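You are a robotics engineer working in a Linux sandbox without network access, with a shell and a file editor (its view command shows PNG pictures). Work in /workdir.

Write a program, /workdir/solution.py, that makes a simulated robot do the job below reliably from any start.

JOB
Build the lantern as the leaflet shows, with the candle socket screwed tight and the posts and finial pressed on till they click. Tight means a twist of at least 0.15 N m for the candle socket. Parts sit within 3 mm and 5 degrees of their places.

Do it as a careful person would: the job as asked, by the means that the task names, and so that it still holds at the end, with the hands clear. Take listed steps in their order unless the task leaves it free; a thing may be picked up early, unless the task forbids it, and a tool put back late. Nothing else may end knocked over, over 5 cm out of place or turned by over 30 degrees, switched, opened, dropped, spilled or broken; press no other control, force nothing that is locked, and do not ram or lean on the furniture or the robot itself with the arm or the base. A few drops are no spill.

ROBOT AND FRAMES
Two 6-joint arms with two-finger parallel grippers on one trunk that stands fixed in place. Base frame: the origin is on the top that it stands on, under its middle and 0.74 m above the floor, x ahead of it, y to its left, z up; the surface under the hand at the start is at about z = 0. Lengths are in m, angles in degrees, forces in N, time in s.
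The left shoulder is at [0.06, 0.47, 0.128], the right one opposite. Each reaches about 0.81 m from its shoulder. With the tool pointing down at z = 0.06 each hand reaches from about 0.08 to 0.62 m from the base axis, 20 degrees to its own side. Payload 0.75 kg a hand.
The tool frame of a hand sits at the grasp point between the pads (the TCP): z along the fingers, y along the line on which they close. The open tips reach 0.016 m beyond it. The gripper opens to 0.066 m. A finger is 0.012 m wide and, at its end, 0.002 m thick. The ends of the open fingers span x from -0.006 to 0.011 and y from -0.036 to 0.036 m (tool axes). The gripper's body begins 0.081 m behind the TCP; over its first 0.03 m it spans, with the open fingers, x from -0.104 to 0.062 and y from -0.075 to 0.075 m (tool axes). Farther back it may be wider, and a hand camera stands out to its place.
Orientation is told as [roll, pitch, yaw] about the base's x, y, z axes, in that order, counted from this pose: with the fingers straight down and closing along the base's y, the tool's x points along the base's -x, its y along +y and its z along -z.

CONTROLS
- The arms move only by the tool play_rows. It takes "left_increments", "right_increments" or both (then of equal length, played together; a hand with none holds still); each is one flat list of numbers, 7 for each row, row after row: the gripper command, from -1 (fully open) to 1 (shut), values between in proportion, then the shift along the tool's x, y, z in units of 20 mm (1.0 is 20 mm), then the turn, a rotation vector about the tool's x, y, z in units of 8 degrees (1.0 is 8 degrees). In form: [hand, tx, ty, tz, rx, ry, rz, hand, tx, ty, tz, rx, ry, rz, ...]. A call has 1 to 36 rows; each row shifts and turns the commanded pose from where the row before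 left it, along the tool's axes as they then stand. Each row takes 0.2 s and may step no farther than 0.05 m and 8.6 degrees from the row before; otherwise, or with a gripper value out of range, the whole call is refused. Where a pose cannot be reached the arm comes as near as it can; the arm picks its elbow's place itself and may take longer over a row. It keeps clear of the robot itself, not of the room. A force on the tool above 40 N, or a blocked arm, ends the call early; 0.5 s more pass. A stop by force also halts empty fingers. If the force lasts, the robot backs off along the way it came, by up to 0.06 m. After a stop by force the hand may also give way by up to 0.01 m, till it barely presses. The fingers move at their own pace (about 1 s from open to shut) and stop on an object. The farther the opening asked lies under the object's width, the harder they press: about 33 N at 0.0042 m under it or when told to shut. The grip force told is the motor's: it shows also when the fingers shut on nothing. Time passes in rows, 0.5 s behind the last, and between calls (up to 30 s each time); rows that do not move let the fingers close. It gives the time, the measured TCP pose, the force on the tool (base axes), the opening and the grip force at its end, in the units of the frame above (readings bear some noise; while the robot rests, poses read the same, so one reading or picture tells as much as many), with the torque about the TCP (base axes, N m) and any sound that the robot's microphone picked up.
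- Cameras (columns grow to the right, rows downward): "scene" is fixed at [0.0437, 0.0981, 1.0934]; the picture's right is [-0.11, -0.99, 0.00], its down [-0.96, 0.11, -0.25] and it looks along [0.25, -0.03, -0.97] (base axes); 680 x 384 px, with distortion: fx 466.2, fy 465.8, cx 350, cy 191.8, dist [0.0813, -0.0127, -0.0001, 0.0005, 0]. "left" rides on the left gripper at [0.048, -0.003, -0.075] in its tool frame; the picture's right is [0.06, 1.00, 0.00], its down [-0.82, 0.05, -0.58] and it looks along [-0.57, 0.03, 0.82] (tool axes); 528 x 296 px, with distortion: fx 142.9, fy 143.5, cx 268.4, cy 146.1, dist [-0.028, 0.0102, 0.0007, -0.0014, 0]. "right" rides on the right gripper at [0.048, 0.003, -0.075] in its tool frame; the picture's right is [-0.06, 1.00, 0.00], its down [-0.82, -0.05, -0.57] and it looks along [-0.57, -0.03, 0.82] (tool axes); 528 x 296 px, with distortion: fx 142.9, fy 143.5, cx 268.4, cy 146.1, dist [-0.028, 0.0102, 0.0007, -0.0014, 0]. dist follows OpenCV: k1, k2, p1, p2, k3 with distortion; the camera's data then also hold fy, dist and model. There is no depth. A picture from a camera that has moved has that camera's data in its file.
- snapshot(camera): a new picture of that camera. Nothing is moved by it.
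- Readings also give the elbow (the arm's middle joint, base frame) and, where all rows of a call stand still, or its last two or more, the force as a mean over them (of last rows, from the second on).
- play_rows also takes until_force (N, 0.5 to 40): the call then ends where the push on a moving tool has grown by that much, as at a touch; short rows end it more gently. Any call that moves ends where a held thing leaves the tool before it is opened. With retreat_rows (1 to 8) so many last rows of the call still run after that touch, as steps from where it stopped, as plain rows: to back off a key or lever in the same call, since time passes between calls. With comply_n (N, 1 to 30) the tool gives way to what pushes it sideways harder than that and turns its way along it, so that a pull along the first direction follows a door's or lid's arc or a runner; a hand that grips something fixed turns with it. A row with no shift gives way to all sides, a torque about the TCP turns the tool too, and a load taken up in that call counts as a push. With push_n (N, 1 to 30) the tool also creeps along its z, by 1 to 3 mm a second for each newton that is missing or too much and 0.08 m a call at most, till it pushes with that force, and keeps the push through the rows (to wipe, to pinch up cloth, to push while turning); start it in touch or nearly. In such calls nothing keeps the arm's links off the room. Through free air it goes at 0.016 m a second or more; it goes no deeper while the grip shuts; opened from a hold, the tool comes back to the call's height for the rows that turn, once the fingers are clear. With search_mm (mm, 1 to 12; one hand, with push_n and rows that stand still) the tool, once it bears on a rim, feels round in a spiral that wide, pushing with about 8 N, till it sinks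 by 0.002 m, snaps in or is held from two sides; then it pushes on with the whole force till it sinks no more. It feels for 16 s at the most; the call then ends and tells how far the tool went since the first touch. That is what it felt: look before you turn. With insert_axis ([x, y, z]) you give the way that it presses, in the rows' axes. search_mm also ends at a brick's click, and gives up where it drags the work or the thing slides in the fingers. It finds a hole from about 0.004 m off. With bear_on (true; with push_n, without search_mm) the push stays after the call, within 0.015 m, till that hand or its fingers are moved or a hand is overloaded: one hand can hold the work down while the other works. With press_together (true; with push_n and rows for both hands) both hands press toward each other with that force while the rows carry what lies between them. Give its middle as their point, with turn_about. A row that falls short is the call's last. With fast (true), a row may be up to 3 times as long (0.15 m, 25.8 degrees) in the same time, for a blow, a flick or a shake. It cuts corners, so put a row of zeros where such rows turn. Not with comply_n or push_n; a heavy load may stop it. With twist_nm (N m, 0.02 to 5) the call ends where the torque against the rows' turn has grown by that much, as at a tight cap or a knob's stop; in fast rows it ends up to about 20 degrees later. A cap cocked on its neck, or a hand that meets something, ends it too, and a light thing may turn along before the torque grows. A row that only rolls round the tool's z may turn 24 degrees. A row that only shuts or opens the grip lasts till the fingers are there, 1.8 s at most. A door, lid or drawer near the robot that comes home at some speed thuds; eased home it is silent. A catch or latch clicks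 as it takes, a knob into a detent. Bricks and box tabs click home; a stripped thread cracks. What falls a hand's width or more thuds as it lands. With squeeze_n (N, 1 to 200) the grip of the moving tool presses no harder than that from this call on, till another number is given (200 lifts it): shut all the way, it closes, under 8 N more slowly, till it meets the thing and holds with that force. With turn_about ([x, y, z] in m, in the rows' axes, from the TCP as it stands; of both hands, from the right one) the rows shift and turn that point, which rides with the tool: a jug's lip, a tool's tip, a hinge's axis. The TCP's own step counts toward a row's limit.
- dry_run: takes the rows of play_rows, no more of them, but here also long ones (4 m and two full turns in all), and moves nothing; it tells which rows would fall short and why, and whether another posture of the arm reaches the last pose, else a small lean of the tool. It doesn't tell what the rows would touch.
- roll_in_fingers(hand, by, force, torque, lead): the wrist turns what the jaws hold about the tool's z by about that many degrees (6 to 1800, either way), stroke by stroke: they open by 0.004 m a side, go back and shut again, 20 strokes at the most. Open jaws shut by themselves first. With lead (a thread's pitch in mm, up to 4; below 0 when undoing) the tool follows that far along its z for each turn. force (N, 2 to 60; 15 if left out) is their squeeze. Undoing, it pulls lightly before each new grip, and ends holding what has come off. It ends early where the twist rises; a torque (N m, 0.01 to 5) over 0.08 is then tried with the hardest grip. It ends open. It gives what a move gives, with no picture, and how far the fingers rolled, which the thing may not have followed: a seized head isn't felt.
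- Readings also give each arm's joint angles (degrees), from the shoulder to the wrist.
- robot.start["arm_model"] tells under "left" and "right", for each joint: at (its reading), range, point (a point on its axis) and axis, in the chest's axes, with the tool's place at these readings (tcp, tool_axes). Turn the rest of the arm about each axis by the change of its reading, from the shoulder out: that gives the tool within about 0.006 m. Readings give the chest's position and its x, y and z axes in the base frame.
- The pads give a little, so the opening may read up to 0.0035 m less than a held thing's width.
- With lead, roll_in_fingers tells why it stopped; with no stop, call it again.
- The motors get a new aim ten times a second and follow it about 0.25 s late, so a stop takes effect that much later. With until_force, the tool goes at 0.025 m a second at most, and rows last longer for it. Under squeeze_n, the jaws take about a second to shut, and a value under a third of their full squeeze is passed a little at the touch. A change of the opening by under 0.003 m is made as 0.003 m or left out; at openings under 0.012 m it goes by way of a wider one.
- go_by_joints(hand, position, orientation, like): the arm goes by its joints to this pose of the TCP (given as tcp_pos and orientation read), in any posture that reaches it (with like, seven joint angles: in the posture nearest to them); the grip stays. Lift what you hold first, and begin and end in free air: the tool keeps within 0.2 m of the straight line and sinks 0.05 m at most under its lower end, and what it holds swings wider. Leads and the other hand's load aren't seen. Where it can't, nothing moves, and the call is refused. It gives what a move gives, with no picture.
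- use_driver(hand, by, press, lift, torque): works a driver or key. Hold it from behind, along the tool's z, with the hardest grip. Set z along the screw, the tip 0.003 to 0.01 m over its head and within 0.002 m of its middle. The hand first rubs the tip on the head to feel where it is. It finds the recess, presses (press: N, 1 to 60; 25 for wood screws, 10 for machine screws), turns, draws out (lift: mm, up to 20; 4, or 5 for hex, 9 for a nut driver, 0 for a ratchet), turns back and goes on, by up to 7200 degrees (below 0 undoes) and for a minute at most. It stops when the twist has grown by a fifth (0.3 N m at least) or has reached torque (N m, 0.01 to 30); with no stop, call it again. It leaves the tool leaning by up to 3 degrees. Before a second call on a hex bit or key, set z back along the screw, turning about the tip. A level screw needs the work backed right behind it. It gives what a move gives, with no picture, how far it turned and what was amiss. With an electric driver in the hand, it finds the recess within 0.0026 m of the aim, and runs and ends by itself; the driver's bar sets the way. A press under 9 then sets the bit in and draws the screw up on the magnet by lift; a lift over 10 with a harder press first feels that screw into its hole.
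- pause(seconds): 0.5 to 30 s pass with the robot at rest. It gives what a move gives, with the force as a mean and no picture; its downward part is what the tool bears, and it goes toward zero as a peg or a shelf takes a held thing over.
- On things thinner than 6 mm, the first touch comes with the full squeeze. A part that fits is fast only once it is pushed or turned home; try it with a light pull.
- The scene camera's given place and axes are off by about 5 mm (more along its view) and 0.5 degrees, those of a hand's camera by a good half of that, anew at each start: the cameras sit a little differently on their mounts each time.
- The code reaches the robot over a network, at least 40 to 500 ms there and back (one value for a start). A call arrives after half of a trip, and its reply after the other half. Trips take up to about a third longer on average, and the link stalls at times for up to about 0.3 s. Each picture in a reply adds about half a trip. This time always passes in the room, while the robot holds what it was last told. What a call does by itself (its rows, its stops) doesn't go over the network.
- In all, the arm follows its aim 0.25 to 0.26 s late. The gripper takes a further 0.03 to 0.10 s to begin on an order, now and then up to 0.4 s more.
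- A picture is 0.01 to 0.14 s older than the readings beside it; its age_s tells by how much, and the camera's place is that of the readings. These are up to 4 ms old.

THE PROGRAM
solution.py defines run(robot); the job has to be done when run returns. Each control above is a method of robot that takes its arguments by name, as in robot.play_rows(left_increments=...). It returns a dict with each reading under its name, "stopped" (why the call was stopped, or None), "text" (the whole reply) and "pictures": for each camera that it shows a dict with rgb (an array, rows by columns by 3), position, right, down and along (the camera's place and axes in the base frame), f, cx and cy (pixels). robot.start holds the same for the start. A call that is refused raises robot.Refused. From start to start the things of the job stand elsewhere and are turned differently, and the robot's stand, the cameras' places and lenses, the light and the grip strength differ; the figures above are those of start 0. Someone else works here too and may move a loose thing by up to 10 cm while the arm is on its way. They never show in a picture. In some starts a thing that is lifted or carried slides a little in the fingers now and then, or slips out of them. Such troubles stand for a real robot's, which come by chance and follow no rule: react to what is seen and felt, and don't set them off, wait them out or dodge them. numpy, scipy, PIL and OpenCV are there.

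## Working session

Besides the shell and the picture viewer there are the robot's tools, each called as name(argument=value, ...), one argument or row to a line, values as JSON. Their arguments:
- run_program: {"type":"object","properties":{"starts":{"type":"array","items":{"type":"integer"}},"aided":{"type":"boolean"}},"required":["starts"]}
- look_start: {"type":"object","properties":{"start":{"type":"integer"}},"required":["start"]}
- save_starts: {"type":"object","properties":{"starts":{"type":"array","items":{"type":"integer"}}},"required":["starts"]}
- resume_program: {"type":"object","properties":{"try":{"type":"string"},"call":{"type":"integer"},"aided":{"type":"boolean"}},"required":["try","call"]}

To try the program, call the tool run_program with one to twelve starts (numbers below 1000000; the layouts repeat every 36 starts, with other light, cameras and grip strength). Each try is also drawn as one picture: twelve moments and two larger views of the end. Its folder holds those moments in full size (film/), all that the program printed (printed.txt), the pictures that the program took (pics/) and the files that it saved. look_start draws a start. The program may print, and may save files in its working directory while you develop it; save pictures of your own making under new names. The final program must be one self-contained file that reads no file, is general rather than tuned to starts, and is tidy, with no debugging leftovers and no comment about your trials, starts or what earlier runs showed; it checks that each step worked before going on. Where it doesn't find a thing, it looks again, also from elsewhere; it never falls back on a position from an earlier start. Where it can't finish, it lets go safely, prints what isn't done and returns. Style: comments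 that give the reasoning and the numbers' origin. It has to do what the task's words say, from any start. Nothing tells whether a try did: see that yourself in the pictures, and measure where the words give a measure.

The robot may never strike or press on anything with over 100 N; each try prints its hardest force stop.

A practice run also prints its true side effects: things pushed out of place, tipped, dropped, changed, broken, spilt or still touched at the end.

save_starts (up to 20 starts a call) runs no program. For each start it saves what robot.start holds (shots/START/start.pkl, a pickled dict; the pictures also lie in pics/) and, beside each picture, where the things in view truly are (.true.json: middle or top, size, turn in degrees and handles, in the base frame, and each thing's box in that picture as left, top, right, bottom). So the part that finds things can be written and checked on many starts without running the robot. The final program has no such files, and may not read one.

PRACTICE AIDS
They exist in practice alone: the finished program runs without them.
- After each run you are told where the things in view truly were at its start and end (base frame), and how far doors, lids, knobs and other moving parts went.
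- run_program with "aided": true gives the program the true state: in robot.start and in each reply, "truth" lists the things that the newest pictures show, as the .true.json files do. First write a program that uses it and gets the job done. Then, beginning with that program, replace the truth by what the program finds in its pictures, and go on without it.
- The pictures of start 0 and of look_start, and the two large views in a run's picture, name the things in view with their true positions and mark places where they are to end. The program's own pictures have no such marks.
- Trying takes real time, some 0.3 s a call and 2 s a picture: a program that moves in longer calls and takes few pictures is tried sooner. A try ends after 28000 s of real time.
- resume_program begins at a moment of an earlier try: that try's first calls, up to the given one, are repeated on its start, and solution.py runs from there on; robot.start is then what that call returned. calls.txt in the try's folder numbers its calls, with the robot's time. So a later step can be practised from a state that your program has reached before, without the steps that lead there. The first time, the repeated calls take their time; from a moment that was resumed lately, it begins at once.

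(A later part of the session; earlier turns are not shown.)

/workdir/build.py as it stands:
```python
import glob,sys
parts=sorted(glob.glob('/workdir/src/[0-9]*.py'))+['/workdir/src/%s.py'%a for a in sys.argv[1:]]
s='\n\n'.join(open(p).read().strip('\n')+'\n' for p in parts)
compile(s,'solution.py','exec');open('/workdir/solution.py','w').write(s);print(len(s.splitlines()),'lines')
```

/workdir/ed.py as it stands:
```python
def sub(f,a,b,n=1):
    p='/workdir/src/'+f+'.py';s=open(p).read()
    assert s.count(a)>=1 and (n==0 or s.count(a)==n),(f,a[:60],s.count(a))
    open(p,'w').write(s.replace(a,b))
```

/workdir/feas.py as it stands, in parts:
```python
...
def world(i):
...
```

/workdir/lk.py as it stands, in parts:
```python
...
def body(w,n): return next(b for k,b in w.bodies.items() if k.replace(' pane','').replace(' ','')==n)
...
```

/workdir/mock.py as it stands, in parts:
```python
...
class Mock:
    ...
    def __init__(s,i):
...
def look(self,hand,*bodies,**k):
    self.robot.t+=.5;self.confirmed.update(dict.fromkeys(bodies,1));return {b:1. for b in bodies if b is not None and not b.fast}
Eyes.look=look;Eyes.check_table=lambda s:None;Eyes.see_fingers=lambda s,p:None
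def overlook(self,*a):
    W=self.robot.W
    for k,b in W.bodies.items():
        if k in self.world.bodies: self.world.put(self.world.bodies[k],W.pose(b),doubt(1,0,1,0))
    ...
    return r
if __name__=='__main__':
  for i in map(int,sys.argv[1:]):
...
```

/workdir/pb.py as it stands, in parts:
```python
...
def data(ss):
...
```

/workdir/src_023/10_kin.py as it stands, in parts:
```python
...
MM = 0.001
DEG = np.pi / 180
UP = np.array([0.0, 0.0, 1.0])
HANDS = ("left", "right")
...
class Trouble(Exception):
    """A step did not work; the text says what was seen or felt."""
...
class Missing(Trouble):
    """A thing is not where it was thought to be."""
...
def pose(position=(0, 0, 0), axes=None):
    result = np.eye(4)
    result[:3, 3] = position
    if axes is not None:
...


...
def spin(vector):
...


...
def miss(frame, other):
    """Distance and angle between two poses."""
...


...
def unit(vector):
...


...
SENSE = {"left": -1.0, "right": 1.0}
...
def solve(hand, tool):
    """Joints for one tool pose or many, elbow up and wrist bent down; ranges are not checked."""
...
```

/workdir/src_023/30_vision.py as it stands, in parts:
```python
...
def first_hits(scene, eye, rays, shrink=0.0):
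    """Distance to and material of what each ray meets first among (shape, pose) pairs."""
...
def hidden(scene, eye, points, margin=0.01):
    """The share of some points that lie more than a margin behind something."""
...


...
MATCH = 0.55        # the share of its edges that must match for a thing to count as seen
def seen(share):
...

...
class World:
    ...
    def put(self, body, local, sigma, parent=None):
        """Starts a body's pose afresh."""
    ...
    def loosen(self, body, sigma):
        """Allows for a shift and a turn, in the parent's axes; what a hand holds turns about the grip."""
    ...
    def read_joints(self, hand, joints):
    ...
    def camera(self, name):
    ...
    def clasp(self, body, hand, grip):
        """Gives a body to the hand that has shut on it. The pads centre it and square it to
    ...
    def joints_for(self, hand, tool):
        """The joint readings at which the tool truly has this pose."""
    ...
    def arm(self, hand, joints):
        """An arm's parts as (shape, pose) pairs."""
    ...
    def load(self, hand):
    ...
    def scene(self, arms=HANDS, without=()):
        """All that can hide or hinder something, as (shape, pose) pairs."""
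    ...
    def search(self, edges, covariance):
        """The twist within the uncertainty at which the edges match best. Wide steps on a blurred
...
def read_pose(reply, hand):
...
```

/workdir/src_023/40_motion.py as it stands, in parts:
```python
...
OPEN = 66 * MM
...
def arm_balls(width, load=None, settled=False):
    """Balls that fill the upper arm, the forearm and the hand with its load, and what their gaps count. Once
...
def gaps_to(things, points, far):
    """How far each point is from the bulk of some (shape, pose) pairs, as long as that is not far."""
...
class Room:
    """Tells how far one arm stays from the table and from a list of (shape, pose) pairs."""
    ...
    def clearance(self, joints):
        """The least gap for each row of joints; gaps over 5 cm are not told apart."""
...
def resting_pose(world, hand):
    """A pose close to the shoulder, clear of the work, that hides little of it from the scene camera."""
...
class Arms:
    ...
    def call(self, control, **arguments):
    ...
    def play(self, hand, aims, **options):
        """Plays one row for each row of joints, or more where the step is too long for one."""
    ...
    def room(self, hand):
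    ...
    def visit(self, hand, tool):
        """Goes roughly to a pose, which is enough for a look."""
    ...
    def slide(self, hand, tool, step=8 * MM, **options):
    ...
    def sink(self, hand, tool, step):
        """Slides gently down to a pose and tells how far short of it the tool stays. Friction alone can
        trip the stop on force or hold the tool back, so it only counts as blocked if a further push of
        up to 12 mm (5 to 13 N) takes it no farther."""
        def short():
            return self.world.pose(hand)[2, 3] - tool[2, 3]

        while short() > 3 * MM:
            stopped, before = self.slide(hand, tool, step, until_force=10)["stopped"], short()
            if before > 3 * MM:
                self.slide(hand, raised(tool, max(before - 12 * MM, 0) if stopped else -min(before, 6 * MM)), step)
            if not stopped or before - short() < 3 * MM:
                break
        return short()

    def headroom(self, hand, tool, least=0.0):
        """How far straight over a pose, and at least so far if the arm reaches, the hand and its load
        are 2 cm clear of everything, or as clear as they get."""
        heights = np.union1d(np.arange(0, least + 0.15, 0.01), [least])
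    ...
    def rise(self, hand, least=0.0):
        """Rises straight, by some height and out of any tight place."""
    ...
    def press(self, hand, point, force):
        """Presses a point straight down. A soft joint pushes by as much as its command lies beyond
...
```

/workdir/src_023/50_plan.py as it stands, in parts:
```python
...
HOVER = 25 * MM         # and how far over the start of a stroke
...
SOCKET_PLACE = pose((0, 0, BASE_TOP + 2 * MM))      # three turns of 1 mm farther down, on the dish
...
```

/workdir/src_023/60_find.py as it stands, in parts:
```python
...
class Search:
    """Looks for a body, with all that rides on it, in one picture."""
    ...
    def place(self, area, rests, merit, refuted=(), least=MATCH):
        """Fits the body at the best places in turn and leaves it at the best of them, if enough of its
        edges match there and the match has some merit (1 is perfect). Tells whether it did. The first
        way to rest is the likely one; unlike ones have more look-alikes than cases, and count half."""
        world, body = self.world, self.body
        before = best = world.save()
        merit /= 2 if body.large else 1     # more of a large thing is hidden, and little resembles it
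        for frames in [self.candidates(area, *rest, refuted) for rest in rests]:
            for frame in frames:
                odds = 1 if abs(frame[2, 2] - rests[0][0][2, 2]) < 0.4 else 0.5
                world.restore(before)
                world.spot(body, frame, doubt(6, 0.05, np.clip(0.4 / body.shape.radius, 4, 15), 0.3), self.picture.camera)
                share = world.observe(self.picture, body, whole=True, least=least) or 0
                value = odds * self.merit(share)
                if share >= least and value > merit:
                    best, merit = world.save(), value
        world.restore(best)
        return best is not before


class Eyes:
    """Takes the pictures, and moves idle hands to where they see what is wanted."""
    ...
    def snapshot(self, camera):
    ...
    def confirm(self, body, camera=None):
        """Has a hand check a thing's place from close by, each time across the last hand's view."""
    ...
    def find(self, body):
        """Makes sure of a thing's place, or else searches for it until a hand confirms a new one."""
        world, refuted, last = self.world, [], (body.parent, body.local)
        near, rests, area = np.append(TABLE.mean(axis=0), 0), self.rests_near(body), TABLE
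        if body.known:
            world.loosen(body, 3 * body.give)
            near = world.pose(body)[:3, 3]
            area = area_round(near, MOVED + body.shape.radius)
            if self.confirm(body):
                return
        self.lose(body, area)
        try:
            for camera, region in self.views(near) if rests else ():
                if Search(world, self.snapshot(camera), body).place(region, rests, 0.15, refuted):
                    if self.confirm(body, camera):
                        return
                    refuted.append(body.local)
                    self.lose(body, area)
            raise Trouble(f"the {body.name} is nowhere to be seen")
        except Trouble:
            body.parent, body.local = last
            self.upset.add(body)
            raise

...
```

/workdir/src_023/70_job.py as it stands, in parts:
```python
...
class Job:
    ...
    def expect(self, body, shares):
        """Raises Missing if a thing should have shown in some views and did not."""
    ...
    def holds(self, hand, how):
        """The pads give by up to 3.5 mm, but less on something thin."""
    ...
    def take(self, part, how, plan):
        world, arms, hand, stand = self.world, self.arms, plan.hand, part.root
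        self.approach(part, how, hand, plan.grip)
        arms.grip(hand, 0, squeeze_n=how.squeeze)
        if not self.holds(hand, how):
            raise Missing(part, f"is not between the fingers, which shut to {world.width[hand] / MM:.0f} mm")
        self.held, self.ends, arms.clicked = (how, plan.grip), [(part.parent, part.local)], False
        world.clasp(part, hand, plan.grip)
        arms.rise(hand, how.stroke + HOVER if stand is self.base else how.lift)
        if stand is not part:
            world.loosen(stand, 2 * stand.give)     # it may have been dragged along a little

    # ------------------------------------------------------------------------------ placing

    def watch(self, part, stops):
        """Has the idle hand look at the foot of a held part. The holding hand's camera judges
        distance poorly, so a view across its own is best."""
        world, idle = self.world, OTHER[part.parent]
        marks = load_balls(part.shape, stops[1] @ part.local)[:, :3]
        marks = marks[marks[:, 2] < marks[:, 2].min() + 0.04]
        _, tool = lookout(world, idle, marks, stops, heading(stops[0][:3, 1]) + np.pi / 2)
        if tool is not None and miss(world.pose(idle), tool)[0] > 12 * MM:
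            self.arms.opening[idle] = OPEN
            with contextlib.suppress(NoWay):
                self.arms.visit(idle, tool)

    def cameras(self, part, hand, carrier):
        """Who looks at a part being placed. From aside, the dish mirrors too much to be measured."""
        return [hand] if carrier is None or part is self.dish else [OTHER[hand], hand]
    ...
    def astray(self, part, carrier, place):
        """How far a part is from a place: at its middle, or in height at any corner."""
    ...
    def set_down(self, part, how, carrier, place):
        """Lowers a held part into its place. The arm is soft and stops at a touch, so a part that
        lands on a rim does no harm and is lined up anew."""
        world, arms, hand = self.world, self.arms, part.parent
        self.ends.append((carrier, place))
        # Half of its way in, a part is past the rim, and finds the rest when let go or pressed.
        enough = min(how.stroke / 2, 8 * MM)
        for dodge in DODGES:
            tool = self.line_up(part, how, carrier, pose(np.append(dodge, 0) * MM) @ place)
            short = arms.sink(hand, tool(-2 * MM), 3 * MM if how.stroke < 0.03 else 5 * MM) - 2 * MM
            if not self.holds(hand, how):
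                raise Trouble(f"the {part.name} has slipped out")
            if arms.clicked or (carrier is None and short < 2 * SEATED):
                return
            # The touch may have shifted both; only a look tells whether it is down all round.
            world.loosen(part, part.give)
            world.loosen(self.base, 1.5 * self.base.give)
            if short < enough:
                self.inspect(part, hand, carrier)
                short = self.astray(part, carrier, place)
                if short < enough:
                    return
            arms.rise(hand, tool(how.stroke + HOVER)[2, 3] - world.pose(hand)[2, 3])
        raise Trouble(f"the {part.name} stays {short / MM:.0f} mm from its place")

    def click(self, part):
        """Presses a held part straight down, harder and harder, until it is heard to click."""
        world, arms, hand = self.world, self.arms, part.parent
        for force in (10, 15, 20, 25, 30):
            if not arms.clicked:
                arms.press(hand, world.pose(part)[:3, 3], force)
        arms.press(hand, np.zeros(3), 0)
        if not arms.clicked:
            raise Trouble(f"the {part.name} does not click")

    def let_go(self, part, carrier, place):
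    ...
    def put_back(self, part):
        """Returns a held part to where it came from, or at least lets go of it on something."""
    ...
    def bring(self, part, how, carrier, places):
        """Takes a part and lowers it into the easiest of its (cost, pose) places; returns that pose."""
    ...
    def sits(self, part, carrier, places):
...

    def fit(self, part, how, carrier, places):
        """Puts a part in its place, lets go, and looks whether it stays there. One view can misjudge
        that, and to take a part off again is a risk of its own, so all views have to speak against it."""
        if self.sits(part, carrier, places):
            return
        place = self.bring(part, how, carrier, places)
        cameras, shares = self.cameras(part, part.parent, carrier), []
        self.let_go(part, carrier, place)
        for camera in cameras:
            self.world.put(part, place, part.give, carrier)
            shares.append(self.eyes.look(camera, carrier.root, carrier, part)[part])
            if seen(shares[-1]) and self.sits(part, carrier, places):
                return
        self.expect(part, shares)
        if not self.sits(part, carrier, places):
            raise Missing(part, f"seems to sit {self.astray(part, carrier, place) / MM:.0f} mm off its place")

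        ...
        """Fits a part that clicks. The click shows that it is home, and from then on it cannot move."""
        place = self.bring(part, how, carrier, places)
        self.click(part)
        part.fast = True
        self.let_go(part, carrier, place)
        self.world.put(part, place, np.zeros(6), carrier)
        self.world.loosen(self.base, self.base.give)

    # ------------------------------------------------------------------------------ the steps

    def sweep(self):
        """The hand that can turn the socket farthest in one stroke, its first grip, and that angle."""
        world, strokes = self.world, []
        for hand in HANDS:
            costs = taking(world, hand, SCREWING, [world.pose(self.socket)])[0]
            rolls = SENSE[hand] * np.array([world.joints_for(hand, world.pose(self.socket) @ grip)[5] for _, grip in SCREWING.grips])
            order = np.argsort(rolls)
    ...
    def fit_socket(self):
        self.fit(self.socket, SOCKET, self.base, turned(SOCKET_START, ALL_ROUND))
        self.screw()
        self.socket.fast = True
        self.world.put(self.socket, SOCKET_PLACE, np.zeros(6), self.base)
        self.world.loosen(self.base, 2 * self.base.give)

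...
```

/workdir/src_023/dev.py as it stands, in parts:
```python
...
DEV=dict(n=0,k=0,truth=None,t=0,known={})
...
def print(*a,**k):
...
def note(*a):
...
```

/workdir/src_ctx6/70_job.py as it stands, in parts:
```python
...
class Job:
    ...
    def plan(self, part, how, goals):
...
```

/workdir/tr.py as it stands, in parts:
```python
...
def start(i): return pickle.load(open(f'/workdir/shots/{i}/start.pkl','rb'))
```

```bash
cd /workdir; export OMP_NUM_THREADS=1 OPENBLAS_NUM_THREADS=1; cat > e2.py <<'E'
from ed import sub
sub('40_motion','''def resting_pose(world, hand):
    """A pose close to the shoulder, clear of the work, that hides little of it from the scene camera."""''','''def resting_poses(world, hand):
    """Poses close to the shoulder; first come those that hide least of the work from the scene camera."""''')
sub('40_motion','itertools.product((20, 45, 70, 95), ((0.2','itertools.product((0, 20, 45, 70, 95), ((0.2')
sub('40_motion','''    room = Room(world, hand, world.scene(()), arm_balls(OPEN))
    return min((tool for tool in poses if room.clearance(solve(hand, tool))[0] > 0.03), key=lambda tool: np.isfinite(
        first_hits(world.arm(hand, solve(hand, tool)), eye, unit(spots - eye))[0]).sum())
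''','''    return np.array(sorted(poses, key=lambda tool: hidden(world.arm(hand, solve(hand, tool)), eye, spots)))
''')
sub('40_motion','''self.rest = {hand: resting_pose(world, hand) for hand in HANDS}''','''self.rests = {hand: resting_poses(world, hand) for hand in HANDS}''')
sub('40_motion','''    def call(self, control, **arguments):
        try:
            self.reply = dict(getattr(self.robot, control)(**arguments))
        except self.robot.Refused as refusal:
            raise Trouble(f"{control} was refused: {refusal}") from None
        # A row that is out of reach also ends the call, but is told under a name of its own.
        self.reply["stopped"] = next((name for name in self.reply if "out of reach" in name), self.reply["stopped"])
        self.clicked |= "snap" in str(self.reply.get("heard"))
''','''    def call(self, control, **arguments):
        try:
            reply = dict(getattr(self.robot, control)(**arguments))
        except self.robot.Refused as refusal:
            raise Trouble(f"{control} was refused: {refusal}") from None
        self.clicked |= "snap" in str(reply.get("heard"))
        return reply

    def move(self, hand, rows, **options):
        """Plays rows of (shift, turn), in the units of play_rows, with the fingers at their opening."""
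        rows = np.c_[np.full(len(rows), 1 - 2 * self.opening[hand] / OPEN), np.divide(rows, [0.02] * 3 + [8 * DEG] * 3)]
        self.reply = self.call("play_rows", **{hand + "_increments": rows.ravel().tolist()}, **options)
        # A row that is out of reach also ends the call, but is told under a name of its own.
        self.reply["stopped"] = next((name for name in self.reply if "out of reach" in name), self.reply["stopped"])
''')
sub('40_motion','''"""Plays rows of (shift, turn), in the units of play_rows, with the fingers at their opening."""''','''"""Plays rows of a shift and a turn in the tool's axes, with the fingers at their opening."""''')
sub('40_motion','''        for hand in HANDS:
            self.world.read_joints(hand, solve(hand, read_pose(self.reply, hand)))
            self.world.width[hand] = self.reply[hand + "_width"]
        return self.reply
''','''        for side in HANDS:
            self.world.read_joints(side, solve(side, read_pose(self.reply, side)))
            self.world.width[side] = self.reply[side + "_width"]
        return self.reply["stopped"]
''')
sub('40_motion','''            rows += [[1 - 2 * self.opening[hand] / OPEN, *(shift @ spin(twist * k / count) / count / 0.02),
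                      *(twist / count / (8 * DEG))] for k in range(count)]
''','''            rows += [np.append(shift @ spin(twist * k / count), twist) / count for k in range(count)]
''')
sub('40_motion','''            self.call("play_rows", **{hand + "_increments": np.ravel(rows[first:first + 36]).tolist()}, **options)
            if self.reply["stopped"]:
                break
''','''            if self.move(hand, rows[first:first + 36], **options):
                break
''')
sub('40_motion','''        row = [1 - 2 * self.opening[hand] / OPEN, 0, 0, 0, 0, 0, angle / count / (8 * DEG)]
        self.call("play_rows", **{hand + "_increments": row * count}, **options)
        turned = self.aim[hand] + (0, 0, 0, 0, 0, SENSE[hand] * angle)
        self.aim[hand] = self.world.joints[hand] if self.reply["stopped"] else turned
''','''        stopped = self.move(hand, [(0, 0, 0, 0, 0, angle / count)] * count, **options)
        self.aim[hand] = self.world.joints[hand] if stopped else self.aim[hand] + (0, 0, 0, 0, 0, SENSE[hand] * angle)
''')
sub('40_motion','''        """Goes roughly to a pose, which is enough for a look."""''','''        """Goes roughly to a pose, which is enough for a look. If something stops it, it is not tried again."""''')
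sub('40_motion','''            self.free(self.play(hand, rows + rows[-1:]))

    def park(self, hand):
        self.visit(hand, self.rest[hand])
''','''            if self.play(hand, rows + rows[-1:])["stopped"]:
                self.world.barred[hand].append(goal)
                self.free(self.reply)

    def park(self, hand):
        joints = self.world.joints_for(hand, self.rests[hand])
        free = (self.room(hand).clearance(joints) > 0.03) & ~self.world.bars(hand, joints)
        self.visit(hand, self.rests[hand][free.argmax() if free.any() else self.room(hand).clearance(joints).argmax()])
''')
sub('50_plan','''    for barred in room.world.barred[room.hand]:
        spare[(np.abs(joints - barred).max(axis=2) < 12 * DEG).any(axis=0)] = -1
''','''    spare[room.world.bars(room.hand, joints).any(axis=0)] = -1
''')
sub('30_vision','''    def links(self, hand, joints):
''','''    def bars(self, hand, joints):
        """Which of some rows of joints lie near those to which the arm would not go."""
        return (np.abs(joints[..., None, :] - np.reshape(self.barred[hand], (-1, 6))).max(axis=-1) < 12 * DEG).any(axis=-1)

    def links(self, hand, joints):
''')
sub('60_find','''self.robot.snapshot(camera=camera)["pictures"][camera]''','''self.arms.call("snapshot", camera=camera)["pictures"][camera]''')
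sub('60_find','''    def __init__(self, robot, world, arms, things):
        self.robot, self.world, self.arms = robot, world, arms
''','''    def __init__(self, world, arms, things):
        self.world, self.arms = world, arms
''')
sub('60_find','self.robot.start["pictures"][hand]','self.arms.robot.start["pictures"][hand]')
sub('70_job','''        self.eyes = Eyes(robot, world, self.arms, [self.base, self.rack, self.holder, self.frame, self.roof,
                                                   self.finial, self.socket, self.dish, self.candle])''','''        self.eyes = Eyes(world, self.arms, [self.base, self.rack, self.holder, self.frame, self.roof,
                                            self.finial, self.socket, self.dish, self.candle])''')
sub('dev','''data=self.robot.snapshot(camera=camera)''','''data=self.arms.call('snapshot',camera=camera)
    if data.get('heard') or DEV['k']==0: note('snapshot keys',list(data),data.get('heard'),data['text'][-200:] if DEV['k'] else '')''')
E
python3 e2.py; sed -i 's/self\.robot\.t+=/self.arms.robot.t+=/; s/W=self\.robot\.W/W=self.arms.robot.W/' mock.py; python3 build.py dev;  python3 diag.py 023_11:128,023_11:130,023_11:131,023_13:119,023_12:118,023_13:8,023_11:133,023_11:134,023_13:9,023_12:13,023_12:9,023_13:114 rack 160; grep -h "frame:" runs/02[123]*/log.txt | grep -v "base:" | sed -E 's/.*frame:([0-9.]+).*/\1/' | sort | head -8 | tr '\n' ' '; python3 - <<'E'
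import re,glob
for nm in ('frame','roof'):
  v=[]
  for f in glob.glob('runs/02[123]*/log.txt'):
    L=open(f).read().split('\n')
    for i,l in enumerate(L):
        if l.startswith('SET '+nm):
            q=[x for x in L[i:i+12] if 'look' in x][:2]
            v.append('/'.join(re.search(nm+r':([0-9.]+\([^)]*\))',x).group(1) for x in q if nm in x))
  print(nm,v)
E
```

```text
2397 lines
023_11 128 share 0.65 untrusted 0.29 off 0.07 n 284
023_11 130 share 0.71 untrusted 0.19 off 0.10 n 711
023_11 131 share 0.58 untrusted 0.30 off 0.13 n 615
023_13 119 share 0.36 untrusted 0.55 off 0.11 n 377
023_12 118 share 0.57 untrusted 0.32 off 0.10 n 299
023_13 8 share 0.49 untrusted 0.29 off 0.20 n 533
023_11 133 share 0.69 untrusted 0.17 off 0.14 n 709
023_11 134 share 0.56 untrusted 0.31 off 0.14 n 644
023_13 9 share 0.33 untrusted 0.52 off 0.13 n 306
023_12 13 share 0.35 untrusted 0.58 off 0.08 n 155
023_12 9 share 0.48 untrusted 0.29 off 0.21 n 158
023_13 114 share 0.48 untrusted 0.44 off 0.07 n 303
0.03 0.12 0.16 0.20 0.22 0.24 0.24 0.24 frame ['', '0.79(0.3 0.7d)/0.75(0.8 0.5d)', '0.52(0.0 0.0d)/0.71(1.3 0.3d)', '0.94(4.6 0.9d)/0.72(1.2 0.3d)', '0.32(0.0 0.0d)/0.74(0.6 0.4d)', '0.76(0.7 0.4d)/0.73(0.3 0.5d)', '0.19(0.0 0.0d)/0.21(0.0 0.0d)', '0.75(0.4 0.4d)/0.60(0.8 0.4d)', '0.78(2.4 15.4d)/0.58(2.4 1.2d)', '0.78(0.4 0.4d)/0.65(0.5 0.1d)', '0.19(0.0 0.0d)/0.04(0.0 0.0d)', '', '0.55(6.8 1.5d)/0.73(2.4 1.6d)', '0.53(0.0 0.0d)/0.62(1.5 0.8d)', '0.90(1.2 0.5d)/0.56(1.4 0.2d)']
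roof ['0.90(1.1 0.9d)/0.83(1.5 0.8d)', '0.67(4.4 2.9d)/0.82(0.8 1.2d)', '0.84(0.7 0.5d)/0.81(0.7 0.5d)', '0.87(1.3 0.9d)/0.77(0.6 0.6d)', '0.87(1.6 0.9d)/0.87(1.6 0.4d)', '0.89(1.2 0.6d)/0.85(1.2 0.7d)', '0.90(1.0 0.5d)/0.90(0.7 0.4d)', '0.93(0.4 0.3d)/0.85(1.1 0.2d)', '0.71(2.7 1.2d)/0.87(0.7 0.1d)', '0.87(0.9 0.2d)/0.94(0.4 0.3d)', '0.80(0.7 0.4d)/0.81(0.4 0.2d)', '0.88(3.1 1.7d)/0.79(1.4 1.1d)']
```

```bash
cd /workdir; export OMP_NUM_THREADS=1 OPENBLAS_NUM_THREADS=1; cat > e3.py <<'E'
from ed import sub
sub('40_motion','''            if not stopped or before - short() < 3 * MM:
                break
        return short()
''','''            if not stopped or before - short() < 3 * MM:
                break
        left = short()
        if left > 3 * MM:
            self.press(hand, np.zeros(3), 0)        # a push would go on growing as the joints creep
        return left
''')
sub('70_job','''        world.clasp(part, hand, plan.grip)
        arms.rise(hand, how.stroke + HOVER if stand is self.base else how.lift)
        if stand is not part:
            world.loosen(stand, 2 * stand.give)     # it may have been dragged along a little
''','''        world.clasp(part, hand, plan.grip)
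        if stand is part:
            self.draw_out(part)
        else:
            world.loosen(stand, 2 * stand.give)     # it may be dragged along a little
        arms.rise(hand, how.stroke + HOVER if stand is self.base else how.lift)
        # A wide part that has swivelled between the pads would hit what it is meant to pass over.
        if part.large and (self.eyes.look(hand, part, jump=10)[part] or 1) < 0.7 * MATCH:
            self.put_back(part)
            raise Trouble(f"the {part.name} hung askew in the fingers")

    def draw_out(self, part):
        """Draws a held part back, just over the table, until it is 12 mm clear of the shelves above it."""
        world, hand, marks = self.world, part.parent, self.eyes.marks(part)
        shelves, start = [(self.shelves.shape, world.pose(self.shelves))], world.pose(hand)
        back = next(way for way in itertools.count(0, 5 * MM) if gaps_to(shelves, marks - (way, 0, 0), 0.02).min() > 12 * MM)
        if back:
            self.ends = [(None, pose((-back, 0, 0)) @ self.ends[0][1])]
            for shift in ((0, 0, 12 * MM), (-back, 0, 12 * MM)):
                self.arms.free(self.arms.slide(hand, pose(shift) @ start))
''')
sub('70_job','''                short = self.astray(part, carrier, place)
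                if short < enough:
                    return
''','''                short = self.astray(part, carrier, place)
                if short < enough or arms.clicked:
                    return
''')
sub('70_job','''        """Presses a held part straight down, harder and harder, until it is heard to click."""''','''        """Presses a held part straight down, harder and harder, until it is heard to click. No push
        fit takes more than 30 N."""''')
sub('70_job','''        arms.press(hand, np.zeros(3), 0)
        if not arms.clicked:
            raise Trouble(f"the {part.name} does not click")
''','''        arms.press(hand, np.zeros(3), 0)
''')
s=open('src/70_job.py').read()
a=s.index('    def fit(self, part');b=s.index('    # ------------------------------------------------------------------------------ the steps')
s=s[:a]+'''    def check_seat(self, part, cameras, place, places):
        """Looks whether a part that was let go has stayed in its place. One view can misjudge that,
        and to take a part off again is a risk of its own, so all views have to speak against it."""
        carrier, shares = part.parent, []
        for camera in cameras:
            self.world.put(part, place, part.give, carrier)
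            shares.append(self.eyes.look(camera, carrier.root, carrier, part)[part])
            if seen(shares[-1]) and self.sits(part, carrier, places):
                return
        self.expect(part, shares)
        if not self.sits(part, carrier, places):
            raise Missing(part, f"seems to sit {self.astray(part, carrier, place) / MM:.0f} mm off its place")

    def fit(self, part, how, carrier, places):
        if not self.sits(part, carrier, places):
            place = self.bring(part, how, carrier, places)
            cameras = self.cameras(part, part.parent, carrier)
            self.let_go(part, carrier, place)
            self.check_seat(part, cameras, place, places)

    def press_on(self, part, how, carrier, places):
        """Fits a part that clicks. The click shows that it is home, and from then on it cannot move.
        A click between two calls goes unheard, so after the hardest push it is enough to see the part
        in its place: to pull at it would lift the whole lantern."""
        if not self.sits(part, carrier, places):
            place = self.bring(part, how, carrier, places)
            cameras = self.cameras(part, part.parent, carrier)
            self.click(part)
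            self.world.loosen(self.base, self.base.give)
            self.let_go(part, carrier, place)
            if not self.arms.clicked:
                print(f"  the {part.name} was pressed with 30 N, but no click was heard")
                self.check_seat(part, cameras, place, places)
        self.fix(part, carrier, min((place for _, place in places), key=lambda place: sum(miss(part.local, place))))

    def fix(self, part, carrier, place):
        part.fast = True
        self.world.put(part, place, np.zeros(6), carrier)

'''+s[b:]
open('src/70_job.py','w').write(s)
sub('70_job','''        self.socket.fast = True
        self.world.put(self.socket, SOCKET_PLACE, np.zeros(6), self.base)
''','''        self.fix(self.socket, self.base, SOCKET_PLACE)
''')
sub('60_find','''edges match there and the match has some merit (1 is perfect). Tells whether it did. The first''','''edges match there and the match has some merit (1 is perfect). Returns that merit, or 0. The first''')
sub('60_find','''        return best is not before
''','''        return 0 if best is before else merit
''')
sub('60_find','''        """Makes sure of a thing's place, or else searches for it until a hand confirms a new one."""''','''        """Makes sure of a thing's place, or else searches for it until a hand confirms a new one. Nothing
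        resembles a large thing, so for that a clear match is enough."""''')
sub('60_find','''                if Search(world, self.snapshot(camera), body).place(region, rests, 0.15, refuted):
                    if self.confirm(body, camera):
                        return
''','''                merit = Search(world, self.snapshot(camera), body).place(region, rests, 0.15, refuted)
                if merit:
                    if self.confirm(body, camera) or (body.large and merit > 0.3):
                        return
''')
E
python3 e3.py; python3 build.py dev; cat >> mock.py <<'E'
E
python3 - <<'E'
s=open('/workdir/mock.py').read()
s=s.replace("if __name__=='__main__':","""_do=Job.draw_out
def do(self,part):
    a=self.world.pose(part);_do(self,part);d=miss(a,self.world.pose(part))[0]
    if d>1e-3:
        w=self.world;OUT[-1]+='D%.0f/%.0f'%((a-w.pose(part))[0,3]/MM,gaps_to(w.scene((),[part,self.shelves]),self.eyes.marks(part)-12*MM*UP,.05).min()/MM)
Job.draw_out=do
if __name__=='__main__':""")
open('/workdir/mock.py','w').write(s)
E
(python3 mock.py $(seq 0 17) > /tmp/m1.txt 2>&1 & python3 mock.py $(seq 18 35) > /tmp/m2.txt 2>&1; wait); cat /tmp/m1.txt /tmp/m2.txt | awk '{o=$1; for(i=2;i<=NF;i++) if($i ~ /D[0-9]|R|!|GAVE|Err|\(([5-9]|[0-9][0-9])\)/) o=o" "$i; print o, $(NF-4)}'
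```

```text
2429 lines
0 soc:l30(7)30R 797s
1 fin:l-13(9)-13R 841s
2 fra:r45(3)D15/5045 774s
3 767s
4 gre:l40(10)40 fra:r15(1)D30/3115 797s
5 fra:r35(2)D20/5035 fin:l-21(9)-21R 801s
6 fra:r55(4)D20/5055 788s
7 soc:l-18(6)-18R 849s
8 801s
9 804s
10 soc:l0(5)0R fin:l-13(9)-13R 831s
11 fin:l-8(8)-90 775s
12 soc:r20(6)20R 848s
13 soc:l18(6)18R red:l50(6)50 818s
14 fra:r25(1)D10/5025 806s
15 soc:l18(5)18R fra:r25(2)D35/4225 fin:l8(5)90 862s
16 fra:r35(2)D25/3835 762s
17 792s
18 777s
19 yel:r50(5)50 776s
20 786s
21 fra:r25(1)D5/5025 fin:l-8(5)-90 815s
22 781s
23 soc:l-10(6)-10R 842s
24 soc:l-9(5)-9R 819s
25 fra:r55(4)D15/5055 814s
26 soc:l0(5)0R fin:l13(9)13R 857s
27 fra:r35(2)D10/5035 802s
28 soc:l-18(6)-18R gre:l50(11)50 846s
29 fra:r35(2)D15/5035 788s
30 811s
31 soc:l9(5)9R 832s
32 soc:l0(5)0R 808s
33 soc:l0(5)0R 864s
34 soc:l0(5)0R 834s
35 fra:r35(2)D5/5035 799s
```

```bash
cd /workdir; export OMP_NUM_THREADS=1 OPENBLAS_NUM_THREADS=1; cat > e4.py <<'E'
from ed import sub
sub('70_job','''        if not self.sits(part, carrier, places):
            place = self.bring(part, how, carrier, places)
            cameras = self.cameras(part, part.parent, carrier)
            self.click(part)
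''','''        if not (self.pressed is part and self.sits(part, carrier, places)):
            place = self.bring(part, how, carrier, places)
            cameras = self.cameras(part, part.parent, carrier)
            self.click(part)
''')
sub('70_job','''        arms.press(hand, np.zeros(3), 0)
''','''        arms.press(hand, np.zeros(3), 0)
        self.pressed = part
''')
sub('70_job','''        self.held, self.ends, arms.clicked = (how, plan.grip), [(part.parent, part.local)], False
''','''        self.held, self.ends = (how, plan.grip), [(part.parent, part.local)]
        self.pressed, arms.clicked = None, False
''')
sub('70_job','''        self.trusted = set() ''','''        self.pressed = None     # the part that was last pressed home
        self.trusted = set() ''')
sub('70_job','''            part = world.load(hand)
            if part and not self.holds(hand, self.held[0]):
''','''            part = world.load(hand)
            if part and arms.clicked:
                self.pressed = part
                self.let_go(part, *self.ends[-1])
            elif part and not self.holds(hand, self.held[0]):
''')
E
python3 e4.py; python3 build.py dev; python3 mock.py 7
```

```text
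2435 lines
7 dis:l0(1)0 soc:l-18(6)-18R soc:l45(2)-45 swl225 can:l0(0)0 pos:l0(0)0 pos:l0(0)0 pos:l0(0)0 pos:l0(0)0 gre:l30(1)30 blu:l30(1)30 red:l30(1)30 yel:l30(1)30 fra:r45(3)45 roo:r60(3)60 fin:l8(4)90 | 849s 230 calls cpu 20
```

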